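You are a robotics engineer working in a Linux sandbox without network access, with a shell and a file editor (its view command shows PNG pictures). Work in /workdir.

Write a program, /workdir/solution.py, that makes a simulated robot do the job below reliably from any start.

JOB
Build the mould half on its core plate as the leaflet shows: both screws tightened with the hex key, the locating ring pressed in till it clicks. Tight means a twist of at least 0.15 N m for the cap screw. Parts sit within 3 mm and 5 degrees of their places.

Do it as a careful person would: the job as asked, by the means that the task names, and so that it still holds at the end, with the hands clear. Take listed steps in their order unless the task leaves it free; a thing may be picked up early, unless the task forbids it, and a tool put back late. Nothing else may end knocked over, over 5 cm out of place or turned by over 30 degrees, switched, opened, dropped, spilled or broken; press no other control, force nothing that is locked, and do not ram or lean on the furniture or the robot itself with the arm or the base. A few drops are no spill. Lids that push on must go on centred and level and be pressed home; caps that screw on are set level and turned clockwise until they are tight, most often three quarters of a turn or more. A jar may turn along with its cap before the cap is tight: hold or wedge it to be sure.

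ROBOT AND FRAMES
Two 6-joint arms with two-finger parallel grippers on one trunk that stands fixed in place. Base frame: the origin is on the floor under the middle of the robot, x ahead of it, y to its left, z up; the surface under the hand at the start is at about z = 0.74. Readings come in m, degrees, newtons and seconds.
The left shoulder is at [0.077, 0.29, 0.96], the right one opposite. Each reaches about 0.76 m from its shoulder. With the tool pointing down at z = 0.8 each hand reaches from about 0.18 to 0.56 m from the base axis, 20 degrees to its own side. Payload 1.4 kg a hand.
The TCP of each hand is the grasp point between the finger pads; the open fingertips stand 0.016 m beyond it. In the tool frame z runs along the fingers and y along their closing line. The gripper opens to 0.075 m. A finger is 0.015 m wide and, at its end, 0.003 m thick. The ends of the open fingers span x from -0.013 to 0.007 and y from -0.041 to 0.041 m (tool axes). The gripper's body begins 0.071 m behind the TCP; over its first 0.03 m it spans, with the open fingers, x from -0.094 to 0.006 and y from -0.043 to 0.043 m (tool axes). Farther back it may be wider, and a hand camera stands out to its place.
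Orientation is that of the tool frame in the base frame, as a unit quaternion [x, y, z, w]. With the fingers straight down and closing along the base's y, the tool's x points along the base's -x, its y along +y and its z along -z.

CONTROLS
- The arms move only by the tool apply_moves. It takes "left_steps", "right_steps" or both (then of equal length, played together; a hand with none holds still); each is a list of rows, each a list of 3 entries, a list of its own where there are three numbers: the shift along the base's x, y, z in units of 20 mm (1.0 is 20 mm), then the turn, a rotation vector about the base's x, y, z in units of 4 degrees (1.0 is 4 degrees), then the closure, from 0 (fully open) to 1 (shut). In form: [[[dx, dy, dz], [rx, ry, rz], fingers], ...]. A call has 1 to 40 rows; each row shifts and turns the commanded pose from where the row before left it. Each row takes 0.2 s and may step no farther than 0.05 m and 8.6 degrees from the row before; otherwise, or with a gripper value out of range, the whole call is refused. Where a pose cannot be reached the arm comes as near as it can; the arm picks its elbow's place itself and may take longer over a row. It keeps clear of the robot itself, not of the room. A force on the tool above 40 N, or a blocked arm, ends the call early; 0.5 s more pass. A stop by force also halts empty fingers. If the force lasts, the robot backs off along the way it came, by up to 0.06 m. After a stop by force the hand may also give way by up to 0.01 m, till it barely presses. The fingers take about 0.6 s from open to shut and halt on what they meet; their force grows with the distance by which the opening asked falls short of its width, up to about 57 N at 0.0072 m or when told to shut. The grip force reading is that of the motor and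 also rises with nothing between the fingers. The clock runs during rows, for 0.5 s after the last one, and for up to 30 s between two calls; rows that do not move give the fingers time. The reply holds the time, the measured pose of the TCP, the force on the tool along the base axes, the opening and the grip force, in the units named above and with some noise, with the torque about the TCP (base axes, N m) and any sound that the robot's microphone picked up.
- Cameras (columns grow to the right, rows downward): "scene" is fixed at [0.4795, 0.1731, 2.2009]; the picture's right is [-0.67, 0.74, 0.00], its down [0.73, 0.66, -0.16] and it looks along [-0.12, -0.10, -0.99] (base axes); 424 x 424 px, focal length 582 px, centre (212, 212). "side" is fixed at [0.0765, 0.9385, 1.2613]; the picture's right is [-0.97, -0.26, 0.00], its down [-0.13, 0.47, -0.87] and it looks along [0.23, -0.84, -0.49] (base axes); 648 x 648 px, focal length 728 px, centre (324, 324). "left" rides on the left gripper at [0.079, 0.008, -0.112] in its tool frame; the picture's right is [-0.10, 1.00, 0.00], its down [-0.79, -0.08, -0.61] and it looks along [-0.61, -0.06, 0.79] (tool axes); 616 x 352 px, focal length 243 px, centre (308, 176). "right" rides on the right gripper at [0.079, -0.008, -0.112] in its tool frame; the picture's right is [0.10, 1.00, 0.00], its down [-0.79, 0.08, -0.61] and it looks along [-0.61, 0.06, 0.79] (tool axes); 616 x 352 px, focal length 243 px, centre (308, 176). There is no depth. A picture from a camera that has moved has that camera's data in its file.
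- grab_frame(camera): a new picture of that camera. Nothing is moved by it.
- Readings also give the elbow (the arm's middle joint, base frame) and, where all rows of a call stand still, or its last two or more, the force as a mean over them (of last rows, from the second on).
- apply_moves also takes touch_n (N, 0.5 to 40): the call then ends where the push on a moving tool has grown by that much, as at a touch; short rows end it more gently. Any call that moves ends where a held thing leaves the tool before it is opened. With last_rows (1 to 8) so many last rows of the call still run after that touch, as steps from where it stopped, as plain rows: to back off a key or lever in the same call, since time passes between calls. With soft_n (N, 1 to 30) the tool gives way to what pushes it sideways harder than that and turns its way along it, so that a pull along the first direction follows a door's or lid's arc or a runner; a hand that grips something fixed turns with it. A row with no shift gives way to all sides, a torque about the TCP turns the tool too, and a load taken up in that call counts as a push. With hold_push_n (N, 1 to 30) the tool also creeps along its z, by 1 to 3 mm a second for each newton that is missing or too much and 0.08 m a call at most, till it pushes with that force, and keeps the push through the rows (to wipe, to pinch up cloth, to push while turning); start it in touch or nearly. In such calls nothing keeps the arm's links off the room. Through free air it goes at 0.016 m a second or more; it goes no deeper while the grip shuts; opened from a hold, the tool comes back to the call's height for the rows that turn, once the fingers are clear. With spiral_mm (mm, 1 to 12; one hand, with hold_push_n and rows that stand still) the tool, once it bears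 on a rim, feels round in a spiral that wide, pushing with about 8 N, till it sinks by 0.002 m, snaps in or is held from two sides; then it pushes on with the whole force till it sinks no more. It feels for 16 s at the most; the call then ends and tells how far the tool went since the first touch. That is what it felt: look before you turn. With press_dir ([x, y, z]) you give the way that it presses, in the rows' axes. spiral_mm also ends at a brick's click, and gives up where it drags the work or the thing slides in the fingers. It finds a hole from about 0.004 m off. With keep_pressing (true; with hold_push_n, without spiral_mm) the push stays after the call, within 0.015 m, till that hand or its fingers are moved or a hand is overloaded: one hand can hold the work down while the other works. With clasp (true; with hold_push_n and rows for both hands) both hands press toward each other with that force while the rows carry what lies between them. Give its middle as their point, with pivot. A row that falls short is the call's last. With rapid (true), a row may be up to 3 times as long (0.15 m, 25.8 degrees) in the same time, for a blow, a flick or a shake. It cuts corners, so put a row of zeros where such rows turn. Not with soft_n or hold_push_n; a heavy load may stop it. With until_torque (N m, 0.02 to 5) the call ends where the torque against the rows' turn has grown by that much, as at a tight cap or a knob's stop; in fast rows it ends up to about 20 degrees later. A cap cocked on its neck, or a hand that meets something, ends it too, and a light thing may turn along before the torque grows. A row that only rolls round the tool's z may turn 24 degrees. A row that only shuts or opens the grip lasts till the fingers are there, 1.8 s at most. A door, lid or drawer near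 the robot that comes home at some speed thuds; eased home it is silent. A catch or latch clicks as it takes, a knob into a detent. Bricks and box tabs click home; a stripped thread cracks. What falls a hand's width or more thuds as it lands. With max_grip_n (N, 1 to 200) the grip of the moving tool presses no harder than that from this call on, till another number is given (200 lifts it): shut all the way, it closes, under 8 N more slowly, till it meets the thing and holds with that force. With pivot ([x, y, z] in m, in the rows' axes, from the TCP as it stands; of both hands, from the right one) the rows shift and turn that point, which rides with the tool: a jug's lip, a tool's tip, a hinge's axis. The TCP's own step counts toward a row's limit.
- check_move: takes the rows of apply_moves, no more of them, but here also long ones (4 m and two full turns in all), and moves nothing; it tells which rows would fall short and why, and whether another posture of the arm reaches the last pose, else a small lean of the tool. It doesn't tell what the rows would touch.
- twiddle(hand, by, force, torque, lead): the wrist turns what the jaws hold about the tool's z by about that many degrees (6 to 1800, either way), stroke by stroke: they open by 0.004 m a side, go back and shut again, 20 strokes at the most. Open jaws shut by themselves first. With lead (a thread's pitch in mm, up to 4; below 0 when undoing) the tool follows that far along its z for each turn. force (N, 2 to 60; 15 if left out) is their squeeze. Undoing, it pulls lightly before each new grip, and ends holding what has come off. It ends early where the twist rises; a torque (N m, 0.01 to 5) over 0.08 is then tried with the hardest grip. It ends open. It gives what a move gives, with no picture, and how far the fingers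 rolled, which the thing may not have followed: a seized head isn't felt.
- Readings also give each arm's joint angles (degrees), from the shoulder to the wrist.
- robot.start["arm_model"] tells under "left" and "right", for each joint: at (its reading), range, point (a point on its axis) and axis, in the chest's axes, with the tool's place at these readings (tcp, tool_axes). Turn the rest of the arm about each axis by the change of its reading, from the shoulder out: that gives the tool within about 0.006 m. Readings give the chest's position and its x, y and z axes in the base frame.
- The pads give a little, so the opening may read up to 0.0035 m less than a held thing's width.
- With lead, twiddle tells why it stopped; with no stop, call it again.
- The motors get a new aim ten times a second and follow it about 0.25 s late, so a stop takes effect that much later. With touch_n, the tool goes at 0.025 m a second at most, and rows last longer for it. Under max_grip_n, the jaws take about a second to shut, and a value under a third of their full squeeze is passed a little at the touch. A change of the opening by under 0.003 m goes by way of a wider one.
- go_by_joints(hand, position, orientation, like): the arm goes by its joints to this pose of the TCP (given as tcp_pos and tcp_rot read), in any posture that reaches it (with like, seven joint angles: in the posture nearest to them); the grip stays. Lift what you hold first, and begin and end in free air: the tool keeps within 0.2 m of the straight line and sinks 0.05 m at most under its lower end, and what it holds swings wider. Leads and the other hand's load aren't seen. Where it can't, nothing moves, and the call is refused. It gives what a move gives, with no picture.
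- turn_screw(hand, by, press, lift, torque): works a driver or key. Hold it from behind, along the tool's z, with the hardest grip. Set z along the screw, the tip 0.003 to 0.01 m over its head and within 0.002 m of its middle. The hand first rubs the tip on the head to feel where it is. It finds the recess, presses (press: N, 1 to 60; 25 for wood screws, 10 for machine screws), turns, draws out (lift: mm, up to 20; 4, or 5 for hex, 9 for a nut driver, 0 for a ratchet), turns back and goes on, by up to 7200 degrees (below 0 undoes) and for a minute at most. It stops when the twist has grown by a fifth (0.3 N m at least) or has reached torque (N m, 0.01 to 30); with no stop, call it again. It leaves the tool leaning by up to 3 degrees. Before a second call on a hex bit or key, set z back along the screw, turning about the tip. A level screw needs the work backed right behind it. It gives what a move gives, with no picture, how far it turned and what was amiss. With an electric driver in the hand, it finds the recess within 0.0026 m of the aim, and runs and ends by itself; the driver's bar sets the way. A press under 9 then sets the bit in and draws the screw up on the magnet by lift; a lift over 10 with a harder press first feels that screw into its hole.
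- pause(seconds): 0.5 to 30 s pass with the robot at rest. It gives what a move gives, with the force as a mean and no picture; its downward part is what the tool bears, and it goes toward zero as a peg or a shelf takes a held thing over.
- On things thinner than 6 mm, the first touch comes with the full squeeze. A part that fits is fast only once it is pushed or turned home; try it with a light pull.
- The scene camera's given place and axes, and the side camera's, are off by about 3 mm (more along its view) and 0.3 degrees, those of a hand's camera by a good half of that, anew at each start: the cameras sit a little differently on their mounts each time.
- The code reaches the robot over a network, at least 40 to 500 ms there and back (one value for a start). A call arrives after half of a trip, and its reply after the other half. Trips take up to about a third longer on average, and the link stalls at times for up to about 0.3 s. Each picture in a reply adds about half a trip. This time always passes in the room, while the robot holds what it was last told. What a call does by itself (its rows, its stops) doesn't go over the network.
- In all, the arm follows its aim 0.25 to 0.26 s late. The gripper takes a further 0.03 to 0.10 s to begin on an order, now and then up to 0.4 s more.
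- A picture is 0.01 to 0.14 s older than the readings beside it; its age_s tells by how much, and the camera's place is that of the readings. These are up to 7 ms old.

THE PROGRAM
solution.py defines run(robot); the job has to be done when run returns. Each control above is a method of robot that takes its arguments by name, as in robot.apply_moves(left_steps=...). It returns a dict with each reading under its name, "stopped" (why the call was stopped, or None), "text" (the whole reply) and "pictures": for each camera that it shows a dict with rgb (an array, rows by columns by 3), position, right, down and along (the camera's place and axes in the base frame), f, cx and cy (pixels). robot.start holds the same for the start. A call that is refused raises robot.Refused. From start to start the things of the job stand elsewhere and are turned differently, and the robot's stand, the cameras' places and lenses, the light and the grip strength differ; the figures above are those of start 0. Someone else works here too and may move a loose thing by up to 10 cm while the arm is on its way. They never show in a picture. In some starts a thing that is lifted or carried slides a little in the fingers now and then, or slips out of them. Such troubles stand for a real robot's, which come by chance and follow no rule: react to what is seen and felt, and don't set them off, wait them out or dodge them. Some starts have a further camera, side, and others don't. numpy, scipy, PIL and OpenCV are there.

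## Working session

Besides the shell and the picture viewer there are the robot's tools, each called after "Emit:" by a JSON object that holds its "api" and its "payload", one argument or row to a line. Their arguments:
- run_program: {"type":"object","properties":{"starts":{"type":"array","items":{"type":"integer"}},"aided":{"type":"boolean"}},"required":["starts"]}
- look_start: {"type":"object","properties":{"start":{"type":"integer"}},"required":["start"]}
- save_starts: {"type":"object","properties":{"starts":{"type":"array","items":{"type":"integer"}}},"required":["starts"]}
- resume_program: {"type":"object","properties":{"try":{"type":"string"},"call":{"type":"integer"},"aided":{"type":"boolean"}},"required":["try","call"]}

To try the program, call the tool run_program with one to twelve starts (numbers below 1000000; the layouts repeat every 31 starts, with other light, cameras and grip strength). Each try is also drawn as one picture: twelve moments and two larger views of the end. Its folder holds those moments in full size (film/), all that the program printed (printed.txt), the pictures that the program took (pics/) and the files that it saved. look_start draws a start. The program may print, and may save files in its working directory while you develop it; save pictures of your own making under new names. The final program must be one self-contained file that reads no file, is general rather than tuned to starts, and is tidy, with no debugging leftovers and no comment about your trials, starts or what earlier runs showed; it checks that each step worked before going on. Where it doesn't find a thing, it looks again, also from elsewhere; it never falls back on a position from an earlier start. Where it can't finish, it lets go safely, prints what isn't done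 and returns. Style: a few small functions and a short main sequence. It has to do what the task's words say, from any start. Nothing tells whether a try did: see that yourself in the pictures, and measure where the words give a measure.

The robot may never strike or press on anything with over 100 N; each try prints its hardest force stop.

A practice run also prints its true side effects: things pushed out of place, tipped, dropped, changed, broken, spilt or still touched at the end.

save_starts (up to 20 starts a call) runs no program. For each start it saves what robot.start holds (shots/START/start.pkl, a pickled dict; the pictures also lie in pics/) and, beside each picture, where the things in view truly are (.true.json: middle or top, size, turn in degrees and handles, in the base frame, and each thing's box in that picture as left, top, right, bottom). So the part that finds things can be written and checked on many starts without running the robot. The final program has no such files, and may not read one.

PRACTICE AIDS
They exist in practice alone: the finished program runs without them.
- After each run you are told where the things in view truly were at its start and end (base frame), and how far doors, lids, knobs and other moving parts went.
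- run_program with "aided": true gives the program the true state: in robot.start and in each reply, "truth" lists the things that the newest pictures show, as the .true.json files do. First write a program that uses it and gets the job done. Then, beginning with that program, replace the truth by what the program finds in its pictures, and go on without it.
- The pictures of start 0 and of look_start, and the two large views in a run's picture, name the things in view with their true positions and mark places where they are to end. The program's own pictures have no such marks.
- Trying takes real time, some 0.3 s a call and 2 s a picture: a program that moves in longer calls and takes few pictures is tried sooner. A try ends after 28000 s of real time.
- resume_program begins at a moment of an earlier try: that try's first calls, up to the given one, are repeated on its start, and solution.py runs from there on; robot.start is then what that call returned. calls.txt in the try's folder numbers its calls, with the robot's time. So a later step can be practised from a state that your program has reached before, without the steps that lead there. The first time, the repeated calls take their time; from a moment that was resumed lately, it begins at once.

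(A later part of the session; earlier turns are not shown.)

```bash
cd /workdir && cat src/g_world.py src/h_plan.py
```

```text
# ---------------------------------------------------------------- the world as seen

ON_TABLE = (5, 5, 0.1, 0.05, 0.05, 4)
LEANING = (5, 5, 3, 2.5, 2.5, 4)
IN_HOLE = spread_of((0.3, 0.3, 0.4, 0.6, 0.6, 1))
# A sudden change that a thing may have undergone: its likeliest twist, and a covariance.
Jolt = collections.namedtuple('Jolt', 'step spread')


def along(way, farthest):
    """The jolt of a thing that has moved some distance one way."""
    step = np.r_[way, 0, 0, 0] * farthest
    return Jolt(0.55 * step, np.outer(step, step) / 11 + spread_of((0.2, 0.2, 0.2, 0.3, 0.3, 0.2)))


def nudged(thing):
    """The jolt of a loose thing that has been pushed a little."""
    return Jolt(np.zeros(6), freedom(thing, thing.pose))


def jammed(thing, farthest):
    """The jolt of a thing that has not gone all the way into its seat; a low one may be cocked."""
    step, spread = along((0, 0, 1), farthest)
    tilt = 300 / thing.shape.size[X] * (thing.shape.size[X] > 2 * thing.shape.top)
    return Jolt(step, spread + spread_of((0, 0, 0, tilt, tilt, 0)))


@functools.lru_cache(maxsize=None)
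def built_up(thing, *parts):
    """The shape of a thing together with parts that sit on it."""
    return joined([(thing.shape, np.eye(4))] + [(part.shape, part.local) for part in parts]) if parts else thing.shape


def evidence(match):
    return (match.support - 0.45) * match.share if match else 0


class World:
    """The arms and the things, kept up to date from pictures."""

    def __init__(self, robot):
        self.robot, self.belief = robot, Belief()
        self.arms = [Arm(self, 'left', 1), Arm(self, 'right', -1)]
        self.overhead = Frame(self.belief, (3, 3, 5, 0.3, 0.3, 0.3), Picture(robot.start['pictures']['scene']).told)
        self.things = [Thing(self.belief, name, kind) for name, kind in KINDS.items() for _ in kind.seats or [None]]
        self.leaflet, self.core, self.rack = self.things[:3]
        self.beam, self.spots, self.whites, self.sounds, self.setbacks = shift(2), [], {}, '', 0
        for name, places in RACK_PLACES.items():
            for thing, place in zip(self.named(name), places):
                thing.put(self.rack, place, IN_HOLE + spread_of((0, 0, 0, 0.5, 0.5, 3)))
                thing.lost, thing.holes[self.rack] = False, place

    def named(self, name):
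        return [thing for thing in self.things if thing.name == name]

    def nearer_arm(self, spot):
        return min(self.arms, key=lambda arm: norm(arm.tool.shoulder[:3, 3] - spot))

    def known(self):
        return [thing for thing in self.things if thing.known]

    def missing(self):
        return [thing for thing in self.things if thing.lost]

    def terrain(self, *without):
        without += tuple(arm.held for arm in self.arms)
        return Terrain([(t.shape, t.pose) for t in self.known() if t not in without] + [(BEAM, self.beam)])

    def look(self, arm=None, doubted=None, jolts=(), discover=True):
        """Takes a picture with an arm's camera or the scene's, and learns from it."""
        name, camera = (arm.name, arm.camera) if arm else ('scene', self.overhead)
        picture = Picture(self.robot.grab_frame(camera=name)['pictures'][name])
        if arm:
            arm.note_camera(picture)
            if arm.opening > OPENING - 0.7:
                self.track(picture, camera, arm.fingers)
            if arm.held:
                arm.held.doubt(spread_of((0.05, 0.03, 0.1, 0.15, 0.15, 0.1), arm.hold.pinch))
                self.core.doubt(spread_of((0.15, 0.15, 0, 0, 0, 0.15)))
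        self.note_blockers(picture, camera)
        places = [flat(thing.pose[:3, 3]) for thing in self.known() if not thing.parent and thing is not self.leaflet]
        picture.white = self.whites[name] = table_colour(picture, camera.pose, places, self.whites.get(name, picture.white))
        absent = self.track_all(picture, camera, doubted, jolts)
        if arm and len(absent) > 1 + sum(thing.seen is True for thing in self.known() if not thing.parent):
            log('  BEWILDERED', len(absent))
            arm.tool.offset.doubt(spread_of((1, 0.5, 0.5, 2.5, 2.5, 2.5)))
            absent = self.track_all(picture, camera, doubted, jolts)
        for thing in absent if arm and discover else ():
            thing.lost, thing.fallen = True, len(self.spots) > 0
            log('  LOST', thing.name, np.array(thing.match[2:]))
        if discover and self.leaflet.known and not len(self.spots):
            match = picture.match(self.leaflet.shape, inv(camera.pose) @ self.leaflet.pose, spread_of(ON_TABLE) + IN_HOLE, self.leaflet)
            self.leaflet.lost = evidence(match) < -0.1
            log('  LOST leaflet') if self.leaflet.lost else 0
        if discover and self.missing():
            self.revisit(picture, camera)
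            self.discover(picture, camera)
        return picture

    def track_all(self, picture, camera, doubted, jolts):
        """Fits the things in view, the plainest first; gives the loose ones that are not where they were."""
        pose, absent = camera.pose, []
        scale = {t: picture.focal / norm((t.pose - pose)[:3, 3]) * (t is not self.leaflet) for t in self.known()}
        for thing in sorted(scale, key=lambda t: (t is doubted, -scale[t] * len(t.shape.edges))):
            near = scale[thing] > (0 if camera is self.overhead else 0.55) and thing.parent not in absent
            thing.seen = self.track(picture, camera, thing, jolts if thing is doubted else ()) if near else None
            if thing.seen is False and not thing.parent:
                absent.append(thing)
            if norm(gap(pose, camera.pose)) > 3:
                pose = camera.pose
                self.note_blockers(picture, camera)
        return absent

    def note_blockers(self, picture, camera):
        picture.blockers, back = [], inv(camera.pose)
        for arm in self.arms:
            own = camera is arm.camera
            for shape, pose in arm.bodies()[:1] if own else arm.bodies():
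                picture.block(arm, shape, back @ pose, 1.2 if own else 15)
        picture.block(self, BEAM, back, 8)
        for thing in self.known():
            picture.block(thing, thing.shape, back @ thing.pose, 8 if thing is self.leaflet else -0.6)

    def track(self, picture, camera, thing, jolts=()):
        """Fits a thing where it is expected: True if it is there, False if not, None if that can't be told."""
        pose, jacobian = inv(camera.pose) @ thing.pose, thing.relative_to(camera)
        ray = np.r_[inv(pose)[:3, 3], 0, 0, 0]
        blur = np.outer(ray, ray) * (0.25 * norm(ray) / picture.focal / thing.shape.size.max()) ** 2
        spread = jacobian @ self.belief.cov @ jacobian.T + blur + spread_of([norm(ray) / 2000] * 3 + [0.05] * 3)
        shape = built_up(thing, *(part for part in self.things if part.parent is thing and part.fitted and not part.round))
        match, change = picture.match(shape, pose, spread, thing), Jolt(np.zeros(6), 0)
        if match and not (jolts or thing.parent or thing.lost) and match.support < 0.55 < match.share:
            jolts = [nudged(thing)]
        for jolt in jolts:
            other = picture.match(shape, pose @ twist(jolt.step), spread + jolt.spread, thing)
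            if evidence(other) > max(evidence(match), 0) + 0.06 and other.surprise < 12:
                log('  jolt', thing.name, other.step + jolt.step, np.array([match.support if match else 0, other.support]))
                match, change = other, jolt
        thing.match = match
        if not match:
            return None
        plain = isinstance(thing.parent, Tool) or shape is not thing.shape
        alike = plain or looks_like(picture, thing, pose @ twist(change.step + match.step))
        needed = 0.7 if alike is False else 0.52 if thing.fallen or thing.lost else 0.31 + match.surprise / 150
        if match.surprise > 50 or match.support < needed:
            return False if match.share > 0.55 else None
        if thing.lost and not alike:
            return None
        thing.local = thing.local @ twist(change.step)
        thing.doubt(change.spread)
        self.belief.correct(jacobian, spread + change.spread, match.step, match.gain)
        return True if match.share > 0.15 else None

    def revisit(self, picture, camera):
        """Looks for missing things in the holes that they came from or were bound for."""
        for thing in self.missing():
            for base, seat in thing.holes.items():
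                near = picture.focal > 0.75 * norm((base.pose @ seat - camera.pose)[:3, 3])
                if near and thing.lost and base.known and not any(t.sits(base, seat, 99) for t in self.named(thing.name)):
                    spread = IN_HOLE + spread_of((0, 0, 0.5, 0, 0, 15 * (base is self.rack)))
                    thing.fallen = not self.adopt(picture, camera, thing, base, seat, spread, [jammed(thing, thing.kind.gates[0])])

    def levels(self, thing):
        """The heights over the table at which a thing may have come to rest."""
        tops = [carry(t.pose, t.shape.solids[0])[:, Z].max() - TABLE for t in self.known()
                if t.shape.size[X] > 100 and t is not self.leaflet and norm((t.pose - thing.pose)[:2, 3]) < 300]
        return sorted({0, *np.round(tops)}) if thing.fallen else [0]

    def discover(self, picture, camera):
        """Looks for the things that are missing."""
        self.note_blockers(picture, camera)
        for owner, shape, back, _, _ in picture.blockers:
            picture.cover(shape, inv(back), owner in self.things[1:] and any(t.fallen for t in self.missing()))
        for name in dict.fromkeys(thing.name for thing in self.missing()):
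            spare = sorted((thing for thing in self.named(name) if thing.lost), key=lambda thing: not thing.fallen)
            shape = built_up(spare[0], *(thing for thing in self.things if thing.parent is spare[0] and not thing.lost))
            rests = [shift(z=level) @ rest for level in self.levels(spare[0]) for rest in spare[0].rests(spare[0].fallen)]
            for thing, pose in zip(spare, sightings(picture, camera.pose, spare[0], shape, rests, self.terrain())):
                if self.adopt(picture, camera, thing, None, pose, freedom(thing, pose)):
                    self.note_blockers(picture, camera)
                    picture.cover(shape, inv(camera.pose) @ thing.pose)

    def adopt(self, picture, camera, thing, parent, local, spread, jolts=()):
        """Puts a missing thing at a place if the picture bears that out."""
        last = thing.pose
        thing.put(parent, local, spread)
        thing.seen = thing is self.leaflet or self.track(picture, camera, thing, jolts)
        log('  found' if thing.seen else '  not', thing.name, getattr(parent, 'name', ''), thing.pose[:3, 3], thing.pose[2, 2].round(1), thing.match and np.array(thing.match[2:]))
        thing.lost = not thing.seen
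        if thing.lost:
            thing.put(None, last, IN_HOLE)
        return thing.seen


def freedom(thing, pose):
    """The covariance of a resting thing's pose at first sight; a plate may lean on something."""
    return spread_of(LEANING if thing.flat and pose[Z, Z] < 0.9998 else ON_TABLE, level_axes(pose))


def sightings(picture, camera, thing, shape, rests, terrain):
    """The poses at which a picture shows such a thing at rest, the clearest first."""
    found, sigma = [], np.array(LEANING if thing.fallen and thing.flat else ON_TABLE)
    for rest in rests:
        axes, level = level_axes(rest), TABLE + carry(rest, shape.corners)[:, Z].min()
        spread = spread_of(np.maximum(0.8 * sigma, (0, 0, 1, 0.4, 0.4, 0)), axes)
        odd = 0.05 * (level > TABLE + 1) + 0.04 * (rest[Z, Z] < 0.9 and thing.name not in RACK_PLACES)
        for pose in guesses(picture, camera, shape, rest, lambda middles: abs(terrain.height(middles) - level) < 2.5):
            match = picture.match(shape, inv(camera) @ pose, spread)
            score = match.support * match.share ** 0.3 - odd if match and match.share > 0.55 else 0
            if score > (0.42 if thing.name == 'leaflet' else 0.56):
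                propped = terrain.height(carry(pose @ twist(match.step), shape.edges[:, :3])).max() > level + 2
                free = np.greater(sigma if propped else ON_TABLE, 1)
                pose = pose @ axes @ twist(adjoint(inv(axes)) @ match.step * free) @ inv(axes)
                taken = np.mean(terrain.height(carry(pose, shape.body)) > level + 2)
                if taken < 0.3 and looks_like(picture, thing, inv(camera) @ pose):
                    same_way = thing.name != 'core plate' or pose[:3, X] @ thing.pose[:3, X] > 0
                    found.append((score, pose if same_way else pose @ turn(Z, 180)))
    poses = [pose for _, pose in sorted(found, key=lambda item: -item[0])]
    middles = [carry(pose, shape.corners).mean(0) for pose in poses]
    return [pose for i, pose in enumerate(poses) if all(norm(middles[i] - m) > 0.9 * shape.size[Y] for m in middles[:i])]


def viewpoints(arm, spot, distances=(200, 250, 310), tilts=(0, 15, 30, 45), bearings=(12, 22)):
    """Poses, with their prices, from which an arm's camera has a free view of a spot."""
    heading = np.angle(complex(*(spot - arm.tool.shoulder[:3, 3])[:2])) / RAD
    yaw, tilt, bearing, distance = (a.ravel() for a in np.meshgrid(range(-90, 91, 30), tilts, bearings, distances))
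    ahead = shift(distance * np.sin(bearing * RAD) - 79, 0, 112 - distance * np.cos(bearing * RAD))
    poses = shift(*spot) @ turn(Z, heading + yaw) @ turn(Y, 180 - tilt) @ ahead
    prices = arm.price(shift(z=-25) @ poses, arm.world.terrain()) + strain(arm.tool.joints_for(poses))
    good = (prices < 5) & (poses[:, Z, 3] > TABLE + 140)
    return poses[good], prices[good]


def calibrate(arm, spot, count=6):
    """Looks at a spot from poses as different as can be, which shows the arm's errors."""
    poses, prices = viewpoints(arm, spot, (200, 250, 310, 380))
    if not len(poses):
        return
    joints = arm.tool.joints_for(poses)
    novelty = 1e4 - abs(joints[:, 5]) - 10 * prices - 0.2 * abs(poses[:, Z, 3] - TABLE - 180)
    for turn_number in range(min(count, len(poses))):
        best = novelty.argmax()
        arm.travel(poses[best], settle=not turn_number)
        arm.world.look(arm, discover=turn_number > 0)
        novelty = np.minimum(novelty, norm((joints - joints[best]) * (1, 1, 1, 1, 1, 0.5), axis=1))


def survey(arm, rings=((400, 12), (260, 0))):
    """Sweeps an arm's camera over its side of the table."""
    for way, (radius, tilt) in zip(itertools.cycle(BOTH), rings):
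        for swing in (-40, -5, 30, 65)[::way]:
            pose = arm.tool.shoulder @ turn(Z, swing * arm.side) @ shift(radius, 0, -15) @ turn(Y, 180 - tilt)
            if arm.world.missing() and arm.price(pose[None], arm.world.terrain())[0] < 2.4:
                arm.travel(pose)
                arm.world.look(arm)


def peer(world, spot, doubted=None, jolts=()):
    """Looks at a spot from near by with the nearer arm's camera, each time from elsewhere."""
    arm = world.nearer_arm(spot)
    poses, prices = viewpoints(arm, spot)
    if len(poses):
        arm.travel(poses[np.argmin(prices + poses[:, Z, 3] / 30 + RANDOM.uniform(0, 3, len(poses)))])
        world.look(arm, doubted, jolts)


def post_watcher(arm, spot):
    """Sends the other arm to where it sees a spot across this arm's line of sight, well clear of this arm."""
    watcher, taken = arm.other, KDTree(arm.swept(arm.aim[None]))
    poses, prices = viewpoints(watcher, spot, range(240, 440, 25), (30, 45, 55, 65), (18, 28))
    rays, own = (poses @ watcher.mount)[:, :3, 3] - spot, flat(arm.camera.pose[:3, 3] - spot)
    worth = 1000 * abs((flat(rays) / own).imag) * abs(own) / norm(rays, axis=1) ** 2 - prices / 10 - (rays[:, Z] < 40) / 2
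    for best in np.argsort(-worth):
        joints = watcher.tool.joints_for(poses[best])
        if taken.query(watcher.swept(joints[None]), distance_upper_bound=70)[0].min() > 70:
            route = watcher.route(joints)
            if taken.query(watcher.swept(route), distance_upper_bound=50)[0].min() > 50:
                log('watcher', '%.1f' % worth[best], 'dist %.0f across %.0f down %.0f' % (norm(rays[best]), np.angle(flat(rays[best]) / own) / RAD, np.arcsin(rays[best, Z] / norm(rays[best])) / RAD), joints.round())
                watcher.closure = 0.0
                watcher.follow([*route, joints, joints], leading=False)
                return watcher.tool.play.doubt(spread_of((0.25, 0.25, 0.25, 0.6, 0.6, 0.6)))


def park_arms(world):
    for arm in world.arms:
        arm.park()


def search(world, found, spot=None):
    """Looks near a spot, from above and all over the table, until found() holds."""
    def from_above():
        park_arms(world)
        world.look()
    near = [] if spot is None else [functools.partial(peer, world, np.r_[spot[:2] + aside, TABLE])
                                    for aside in ((0, 0), (0, 0), (70, 70), (-70, 70), (-70, -70), (70, -70))]
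    sweeps = [functools.partial(survey, arm, rings) for rings in (((400, 12), (260, 0)), ((480, 30), (330, 0), (190, -5)))
              for arm in world.arms]
    for attempt in near[:2] + [from_above] + near[2:] + sweeps:
        if not found():
            attempt()


# ---------------------------------------------------------------- choosing grips

Grip = collections.namedtuple('Grip', 'pinch pose width opening price')
DROPS = np.array([0, 2, 5, 8, 10.5, 12, 14, 18])
REGRIP = 7
STEEP = (0, -12, 10, 20, 30, 38, 45, 52, 58, 64)
ASKEW = (-165, -150, -135, -115, -100, -85, -70, -55, -45, -35, -25, 72, 85, 100, 115, 135, 150, 165, 180)


def fingertips(tilt):
    """For fingers that lean so far and end on a level: the height of their pads, and the tool's pose from there."""
    cos, sin = np.cos(tilt * RAD), np.sin(tilt * RAD)
    return shift(z=5.6 * abs(cos) + max(6.3 * sin, -8.5 * sin)), turn(Y, 180 - tilt) @ shift(z=-11.5)


def grips(thing):
    """The ways to hold a thing; pinch lies upright between the fingertips, pose is the tool's."""
    found = []
    for number, (width, height, yaw, offsets) in enumerate(thing.kind.pinches):
        backs = (0, 2.8) if not thing.upright and width < 15 else (0,)
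        for x, tilt, back in itertools.product(offsets, STEEP if thing.upright else STEEP + ASKEW, backs):
            pads, tool = fingertips(tilt)
            pinch = turn(Z, yaw) @ shift(x, 0, height) @ pads
            if height > 0 or abs(tilt) > 110:
                found.append(Grip(pinch, pinch @ tool @ shift(z=-back), width, min(OPENING, width + (14 if thing.round else 20)),
                                  number + abs(x) / 4 + 3 * (width > 60) + back))
    return found


def access(arm, terrain, poses, grip, rise, drops=DROPS[:1]):
    """The prices of holding a thing at poses and above them, for each height at which it is let go."""
    tools = poses @ grip.pose
    leaning = (np.arccos(np.clip(-tools[:, Z, Z], -1, 1)) / RAD / 35) ** 2 + 1000 * (abs(tools[:, Z, Y]) > 0.2)
    return (arm.price(shift(z=drops) @ tools[:, None], terrain, grip.opening) + 0.3 * drops
            + (arm.strain(shift(z=rise) @ tools) + leaning + grip.price / 2)[:, None])


def headroom(thing):
    """How far a thing has to rise to come free."""
    return thing.kind.gates[0] + 15 if thing.parent else 20


def seating(thing, base, seat):
    """The price, for an arm and a grip, of putting a thing into a seat; a plate held off its middle sags."""
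    poses, rise = base.pose @ seat @ thing.symmetries, thing.kind.gates[0] + 15
    return lambda arm, grip, terrain: access(arm, terrain, poses, grip, rise, DROPS).min() + (grip.pinch[X, 3] / 7) ** 2


def plan(world, thing, use):
    """An arm, a grip and a turn of the thing that suit its use, and a stop for a new grip if it needs one."""
    terrain, ways = world.terrain(thing), list(itertools.product(world.arms, grips(thing)))

    def prices(pose, rise):
        return np.array([access(arm, terrain, pose @ thing.symmetries, grip, rise)[:, 0] for arm, grip in ways])
    taking = prices(thing.pose, headroom(thing))
    using = np.array([use(arm, grip, terrain) for arm, grip in ways]) + RANDOM.uniform(0, 2 * world.setbacks, len(ways))
    stops, onward = [None], using[None]
    if (taking.min(1) + using).min() > using.min() + REGRIP + 3:
        stops += rack_stops(world, thing) + table_stops(world, thing, terrain, attitudes(thing))
        there = np.array([prices(stop, 35).min(1) for stop in stops[1:]]).reshape(-1, len(ways))
        for _ in range(3):
            onward = np.vstack([using, there + REGRIP + (there + onward.min(0)).min(1, keepdims=True)])
    totals = taking.min(1) + onward
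    if totals.min() >= 1000:
        thing.lost = not thing.parent
        peer(world, thing.pose[:3, 3])
        raise Trouble(f'no arm can bring the {thing.name} to its place')
    stop, way = np.unravel_index(totals.argmin(), totals.shape)
    log('plan', thing.name, ways[way][0].name, 'tilt %.0f x %.0f w %d' % (np.degrees(np.arctan2(-ways[way][1].pose[2, 0], -ways[way][1].pose[2, 2])), ways[way][1].pinch[0, 3], ways[way][1].width), 'price %.1f take %.1f use %.1f' % (totals.min(), taking[way].min(), using.min()), 'RELAY %s' % stops[stop][:3, 3] if stop else '')
    return *ways[way], thing.symmetries[taking[way].argmin()], stops[stop]


def rack_stops(world, thing):
    """The poses in which a thing from the rack can be put back into its hole."""
    if world.rack not in thing.holes or not world.rack.known:
        return []
    return list(world.rack.pose @ thing.holes[world.rack] @ turn(Z, np.arange(0, 180, 180 if thing.round else 30)))


def attitudes(thing):
    """How a thing may be set down. One that has toppled may be let go leaning, to tip over into the next rest."""
    leans = (11, -11, 100)[:2 + (thing.pose[Z, Z] < -0.9)] if thing.kind.falls and thing.name not in RACK_PLACES else ()
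    if thing.upright:
        return thing.rests(thing.name in RACK_PLACES)
    return thing.rests(True) + [thing.resting(turn(Y, lean)) for lean in leans]


def table_stops(world, thing, terrain, rests, count=16):
    """Poses on free table, amid the places where things have stood, in which a thing can be set down."""
    stops, shoulders = [], np.array([flat(arm.tool.shoulder[:3, 3]) for arm in world.arms])
    first, second = (shoulders[abs(shoulders - flat(t.pose[:3, 3])).argmin()] for t in (thing, world.core))
    for rest in rests:
        corners = carry(rest, thing.shape.corners)
        spots = RANDOM.dirichlet(np.full(len(world.spots), 0.15), 1500) @ world.spots
        poses = shift(spots.real, spots.imag, TABLE) @ turn(Z, RANDOM.uniform(0, 360, len(spots)))
        ground = skin(Shape([box(*np.ptp(corners, axis=0)[:2] + 50, 0, 1, *corners.mean(0)[:2])]), 12)
        free = (terrain.height(carry(poses, ground)) == TABLE).all(1)
        awkward = np.maximum(abs(abs(spots - first) - 430), abs(abs(spots - second) - 430))
        order = np.argsort(awkward + RANDOM.uniform(0, 2000, len(spots)) * (awkward > 110) + RANDOM.uniform(0, 4000, len(spots)))
        stops += list(poses[order[free[order]][:count]] @ rest)
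    return stops
```

```bash
cd /workdir && cat src/e_terrain.py src/f_arm.py
```

```text
# ---------------------------------------------------------------- keeping clear

BEAM = Shape([box(245, 864, 800, 856, 44)] + [rod(55, 856, 1000, 60, 300 * side) for side in BOTH])
LINK_SHAPES = {1: Shape([box(75, 100, -40, 305)]), 2: Shape([box(80, 85, -40, 285, -55)]),
               3: Shape([box(100, 85, -35, 110)]), 5: Shape([rod(32, -35, 70)])}


def camera_shape(side):
    cube = carry(shift(79.1, 8 * side, -112.4) @ turn(Y, -37.7), box(24, 26, -25, 0)[0])
    return Shape([(cube, []), box(110, 20, -138, -122, 30, 5 * side)])


def skin(shape, pitch):
    """Points spread over the faces of a shape."""
    points = []
    for corners in shape.solids:
        for a, b, c in corners[ConvexHull(corners).simplices]:
            count = int(max(norm(b - a), norm(c - a)) / pitch * 1.5) + 1
            i, j = np.triu_indices(count + 1)
            points.append(a + np.outer(i / count, b - a) + np.outer(1 - j / count, c - a))
    points = np.vstack([shape.corners] + points)
    return points[np.unique(np.round(points / pitch), axis=0, return_index=True)[1]]


LINK_POINTS = {number: skin(shape, 40) for number, shape in LINK_SHAPES.items()}


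@functools.lru_cache(maxsize=None)
def hand_points(opening, side):
    """Points on the hand, its wrist and its camera, in tool axes."""
    gripper = gripper_shape(opening)
    fine, coarse = skin(gripper, 4), skin(gripper, 10)
    wrist = Shape([rod(33, -135, -100, -44.3), rod(52, -215, -135, -44.3)])
    tips = [(x, way * (opening / 2 + y), 17) for x in (-8.5, 6.3) for way in BOTH for y in (0, 2.7)]
    ends, underside = fine[:, Z] > -5, fine[:, X] > 5.9
    return np.vstack([tips, gripper.corners, fine[ends | underside], coarse[(coarse[:, Z] <= -5) & (coarse[:, Z] > -100)],
                      skin(camera_shape(side), 10), skin(wrist, 28)]).astype('f4')


class Terrain:
    """Height maps of all that stands around, grown by several margins."""
    MARGINS, PRICES = (1, 3, 7, 16), (1000, 6, 2, 0.5)
    CORNER, SIZE = np.array([-300, -1000]), (2000, 1300)

    def __init__(self, items):
        self.maps = np.full((len(self.MARGINS), *self.SIZE), TABLE, 'i2')
        solids = [carry(pose, corners) for shape, pose in items for corners in shape.solids]
        for corners in sorted(solids, key=lambda c: c[:, Z].max()):
            hull = cv2.convexHull(np.round(corners[:, :2] - self.CORNER).astype('i4'))
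            for heights, margin in zip(self.maps, self.MARGINS):
                cv2.fillConvexPoly(heights, hull, int(corners[:, Z].max()))
                cv2.polylines(heights, [hull], True, int(corners[:, Z].max()), 2 * margin - 1)

    def cells(self, points):
        columns = np.clip((points[..., X] + 0.5 - self.CORNER[X]).astype('i4'), 0, self.SIZE[1] - 1)
        return columns + self.SIZE[1] * np.clip((points[..., Y] + 0.5 - self.CORNER[Y]).astype('i4'), 0, self.SIZE[0] - 1)

    def height(self, points, grown=0):
        return self.maps[grown].take(self.cells(points))

    def cost(self, poses, points):
        """The price of nearness for each tool pose; the fingertips need no margin below them."""
        world = carry(poses.astype('f4'), points.astype('f4'))
        cells = self.cells(world)
        share = np.clip((norm(points[:, ::2] - (0, 12), axis=1) - 15) / 50, 0, 1).astype('f4')
        total, near = np.zeros(len(poses)), np.arange(len(poses))
        for heights, margin, price in list(zip(self.maps, self.MARGINS, self.PRICES))[::-1]:
            near = near[(heights.take(cells[near]) + (margin + 2) * share - 0.7 > world[near, :, Z]).any(1)]
            total[near] += price
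        return total


def strain(joints):
    """The price of being near the joints' limits or at full stretch."""
    room = np.minimum(joints - JOINT_LOW, JOINT_HIGH - joints) - (0, 0, 8, 1, 2, 2)
    return np.where(room < 0, 1000, (4, 4, 25, 4, 4, 4) * np.exp(-abs(room) / (6, 6, 9, 6, 6, 6))).sum(-1)


def glide(corners, pace):
    """Joint angles row by row through given ones, easing in and out; pace is the longest step."""
    fine = np.vstack([np.linspace(a, b, 20) for a, b in zip(corners, corners[1:])])
    poses = links(fine)[-1]
    steps = gap(poses[:-1], poses[1:])
    rows = norm(steps[:, :3], axis=1) / pace, norm(steps[:, 3:], axis=1) / 7.5, abs(np.diff(fine, axis=0)).max(1) / 9
    clock = np.r_[0, np.cumsum(np.max(rows, 0))]
    speed = np.minimum(1, 0.4 * np.arange(1, int(clock[-1] + 2.6) + 1))
    times = np.cumsum(np.minimum(speed, speed[::-1]))
    return np.transpose([np.interp(times / times[-1] * clock[-1], clock, column) for column in fine.T])


# ---------------------------------------------------------------- moving an arm

class Arm:
    """One arm. Poses are true poses of the tool; joint angles are as the motors read them."""
    STIFFNESS = np.array([80, 80, 80, 40, 10, 10]) * RAD
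    LAG = np.array([0.19, 0.36, 0.29, 0.22, 0.18, 0.22])
    ROCKING = np.outer((0.7, -0.6, 0.5, -0.42, 0.34, -0.27, 0.2, -0.13, 0, 0), (0.75, 1, -1.4, 1.5, 1.5, 1.5))

    def __init__(self, world, name, side):
        self.world, self.name, self.side = world, name, side
        self.tool = Tool(world.belief, side)
        self.mount = shift(79.1, 8 * side, -112.4) @ turn(Z, 90 + 5.6 * side) @ turn(X, -37.73)
        self.camera = Frame(world.belief, (2, 2, 2.5, 0.2, 0.2, 0.2), self.mount, self.tool)
        self.parking = solve(turn(Z, 75 * side) @ shift(270, 0, 50) @ turn(Y, 170))
        self.fingers = Thing(world.belief, 'fingers', Kind(gripper_shape(OPENING)))
        self.fingers.put(self.tool, twist((0.25, 0, -2.33, 0, -0.25, 0)), spread_of(np.full(6, 0.02)))
        self.held, self.hold, self.closure, self.bias = None, None, 0.0, np.zeros(3)
        self.note(world.robot.start)
        self.tool.anchor()
        self.aim, self.lead = self.tool.joints, np.zeros(6)

    @property
    def other(self):
        return next(arm for arm in self.world.arms if arm is not self)

    @property
    def parked(self):
        return abs(self.aim - self.parking).max() < 3

    def note(self, reply):
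        pose = shift(*np.multiply(reply[self.name + '_tcp_pos'], 1000) + self.bias)
        pose[:3, :3] = Rotation.from_quat(reply[self.name + '_tcp_rot']).as_matrix()
        self.tool.read(solve(inv(self.tool.shoulder) @ pose))
        self.opening, self.reply = 1000 * reply[self.name + '_gripper_width'], reply

    def note_camera(self, picture):
        """Takes the joint angles from a picture's data, and brings later readings in line with them."""
        pose = picture.told @ inv(self.mount)
        self.bias += 0.3 * (pose[:3, 3] - np.multiply(self.reply[self.name + '_tcp_pos'], 1000) - self.bias)
        self.tool.read(solve(inv(self.tool.shoulder) @ pose))

    def bodies(self):
        """The shapes of the arm with their poses."""
        poses = self.tool.links()
        return [(gripper_shape(round(self.opening)), poses[-1])] + [(s, poses[i]) for i, s in LINK_SHAPES.items()]

    def rows(self, path, leading):
        """The rows for a path; leading, each joint is sent ahead by as much as its friction holds it back."""
        orders = [self.aim + self.lead]
        for joints, ahead in zip(path, np.resize(leading, len(path))):
            self.lead = ahead * np.clip(self.lead + 5 * (joints - self.aim), -self.LAG, self.LAG)
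            self.aim = joints
            step = gap(links(orders[-1])[-1], links(joints + self.lead)[-1])
            pieces = int(max(norm(step[:3]) / 48, norm(step[3:]) / 8.4))
            orders += list(np.linspace(orders[-1], joints + self.lead, 2 + pieces + pieces // 2)[1:])
        poses = links(np.array(orders))[-1]
        shifts = np.diff(poses[:, :3, 3], axis=0) / 20
        turns = Rotation.from_matrix((poses[1:] @ inv(poses[:-1]))[:, :3, :3]).as_rotvec() / RAD / 4
        return [[a, b, self.closure] for a, b in zip(shifts.tolist(), turns.tolist())]

    def follow(self, path, leading=True, **options):
        """Runs through joint angles, a row for each."""
        rows = self.rows(np.clip(path, JOINT_LOW - 1, JOINT_HIGH + 1), leading)
        for first in range(0, len(rows), 40):
            self.note(self.world.robot.apply_moves(**{self.name + '_steps': rows[first:first + 40]}, **options))
            self.world.sounds += str(self.reply.get('heard', ''))
            log('  HEARD', self.reply['heard']) if 'heard' in self.reply else 0
            cramped = "the robot's body" in self.reply['text']
            if self.reply['stopped'] or cramped:
                self.aim, self.lead = self.tool.joints, np.zeros(6)
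            if self.held and (self.opening < self.hold.width - 7 or 'left the tool' in self.reply['text']):
                thing, self.held = self.held, None
                thing.lose()
                log('  SLIP', thing.pose[:3, 3], self.reply['stopped'])
                raise Trouble(f'the {thing.name} slipped out of the fingers')
            if self.reply['stopped']:
                raise Stopped(f"the {self.name} arm was {self.reply['stopped']}")
            if cramped:
                self.world.beam = shift(4) @ self.world.beam
                raise Moved(f"the {self.name} arm needs more room from the robot's body")

    def settle(self, path):
        """Follows a path in free air and rocks the joints at its end, so that friction leaves them on their aim.

        What is then missing counts as sag after a long way, and mostly as scatter after a short one.
        """
        start = self.aim
        self.follow(np.vstack([path, path[-1] + self.ROCKING]), leading=False)
        way, miss = norm(gap(links(self.aim)[-1], links(np.array([start, self.tool.joints]))[-1]), axis=1)
        self.aim = self.aim + (self.tool.joints - self.aim) * min(1, max(0.4 + way / 100, miss / 7))

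    def relax(self):
        """Takes all push off the tool."""
        self.follow([self.tool.joints], leading=False)

    def grip(self, opening):
        self.closure = float(np.clip(1 - opening / OPENING, 0, 1))
        self.follow([self.aim] * 3, leading=False)

    def strain(self, poses):
        read = solve(inv(self.tool.base.pose) @ poses) - self.tool.offset.value
        return np.maximum(strain(read), np.minimum(strain(solve(inv(self.tool.shoulder) @ poses)), 40))

    def price(self, poses, terrain, opening=OPENING):
        """How bad each pose is for this arm; 1000 or more where it cannot be taken."""
        total = self.strain(poses)
        fine = total < 1000
        total[fine] += terrain.cost(poses[fine], hand_points(round(opening), self.side))
        return total

    def points(self):
        """Points on the hand and on what it holds, in tool axes."""
        points = hand_points(round(self.opening), self.side)
        return np.vstack([points, carry(self.held.local, self.held.shape.edges[:200, :3])]) if self.held else points

    def swept(self, path):
        """Points on the whole arm as it goes through joint angles."""
        poses = self.tool.base.pose @ np.array(links(path + self.tool.errors(path[-1])))
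        parts = [carry(poses[-1], self.points()[::3])] + [carry(poses[i], points) for i, points in LINK_POINTS.items()]
        return np.concatenate(parts, 1).reshape(-1, 3)

    def route(self, goal):
        """A clear path to given joint angles, high over the table unless it is short."""
        terrain, points = self.world.terrain(), self.points()
        ends = np.array([self.tool.pose_at(self.aim), self.tool.pose_at(goal)])
        dangling = bool(self.held and not (self.held.upright and self.held.seen is not False))
        clearance = carry(ends, points)[..., Z].min(1) - TABLE - 40 * dangling
        ways, options = [[self.aim, goal]] if norm((ends[1] - ends[0])[:2, 3]) < 30 else [], []
        for level, shrink in ((115, 1), (140, 1), (180, 1), (140, 0.85), (200, 0.85), (260, 0.7), (300, 1)):
            vias = inv(self.tool.base.pose) @ shift(z=np.maximum(level - clearance, 0) * [[0.3], [0.6], [1]]) @ ends
            vias[2, :, :2, 3] *= shrink
            vias = np.clip(solve(vias) - self.tool.errors(goal), JOINT_LOW + (2, 2, 8, 1, 2, 2), JOINT_HIGH - 1)
            ways.append([self.aim, *vias[:, 0], *vias[::-1, 1], goal])
        for corners in ways:
            poses = shift(z=-6) @ self.tool.base.pose @ links(glide(corners, 10) + self.tool.errors(goal))[-1]
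            away = norm((poses[:, None] - ends)[..., :3, 3], axis=2).min(1) > 8
            options.append((terrain.cost(poses[away], points).sum() + 2 * len(options), corners))
            if options[-1][0] < 8:
                break
        price, corners = min(options, key=lambda option: option[0])
        log('  route', len(options), price) if price > 500 else None
        if price >= 4000:
            raise Trouble(f'the {self.name} arm finds no clear way')
        return glide(corners, 30 if self.held else 42)

    def travel(self, pose, settle=False):
        """Goes to a pose through free air, with the other arm out of the way."""
        self.other.park()
        path = self.route(self.tool.joints_for(pose))
        if settle:
            self.settle(path)
        else:
            self.follow(np.vstack([path, path[-1]]), leading=False)
            miss = self.tool.joints - self.aim
            self.aim = self.aim + miss - np.clip(miss, -0.8, 0.8)

    def straight(self, pose, pace):
        """The path along a straight line to a pose."""
        steps = np.outer((0.75, 0.5, 0.25, 0), gap(pose, self.tool.pose_at(self.aim)))
        return glide([self.aim] + [self.tool.joints_for(via) for via in pose @ twist(steps)], pace)

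    def rise(self, height, pace=8):
        self.follow(self.straight(shift(z=height) @ self.tool.pose_at(self.aim), pace))

    def draw_clear(self):
        """Rises till the hand and what it holds are above all that stands near them."""
        points, terrain = carry(self.tool.pose, self.points()), self.world.terrain()
        depth = (terrain.height(points, 2) + 12 - points[:, Z]).max()
        if depth > 0:
            self.relax()
            self.rise(min(depth, 100) + 6, 5)

    def lower(self, pose):
        """Goes straight down to a pose and makes up for the joints' lag."""
        self.follow(self.straight(pose, 4))
        for _ in range(3):
            height = (self.tool.pose - pose)[Z, 3]
            if height < -2 or 0.8 < height < 5:
                self.follow([self.aim + self.tool.joints_for(pose) - self.tool.joints])

    def pressing(self, joints, point, force):
        """The aim at which the soft joints, held at these angles, press a point down with so many newtons."""
        twists = adjoint(shift(*-point)) @ screws(self.tool.base.pose @ np.array(links(joints + self.tool.errors(joints))))
        return joints - force * twists[Z] / RAD / 1000 / self.STIFFNESS

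    def park(self):
        if not self.parked:
            self.follow(self.route(self.parking), leading=False)
```

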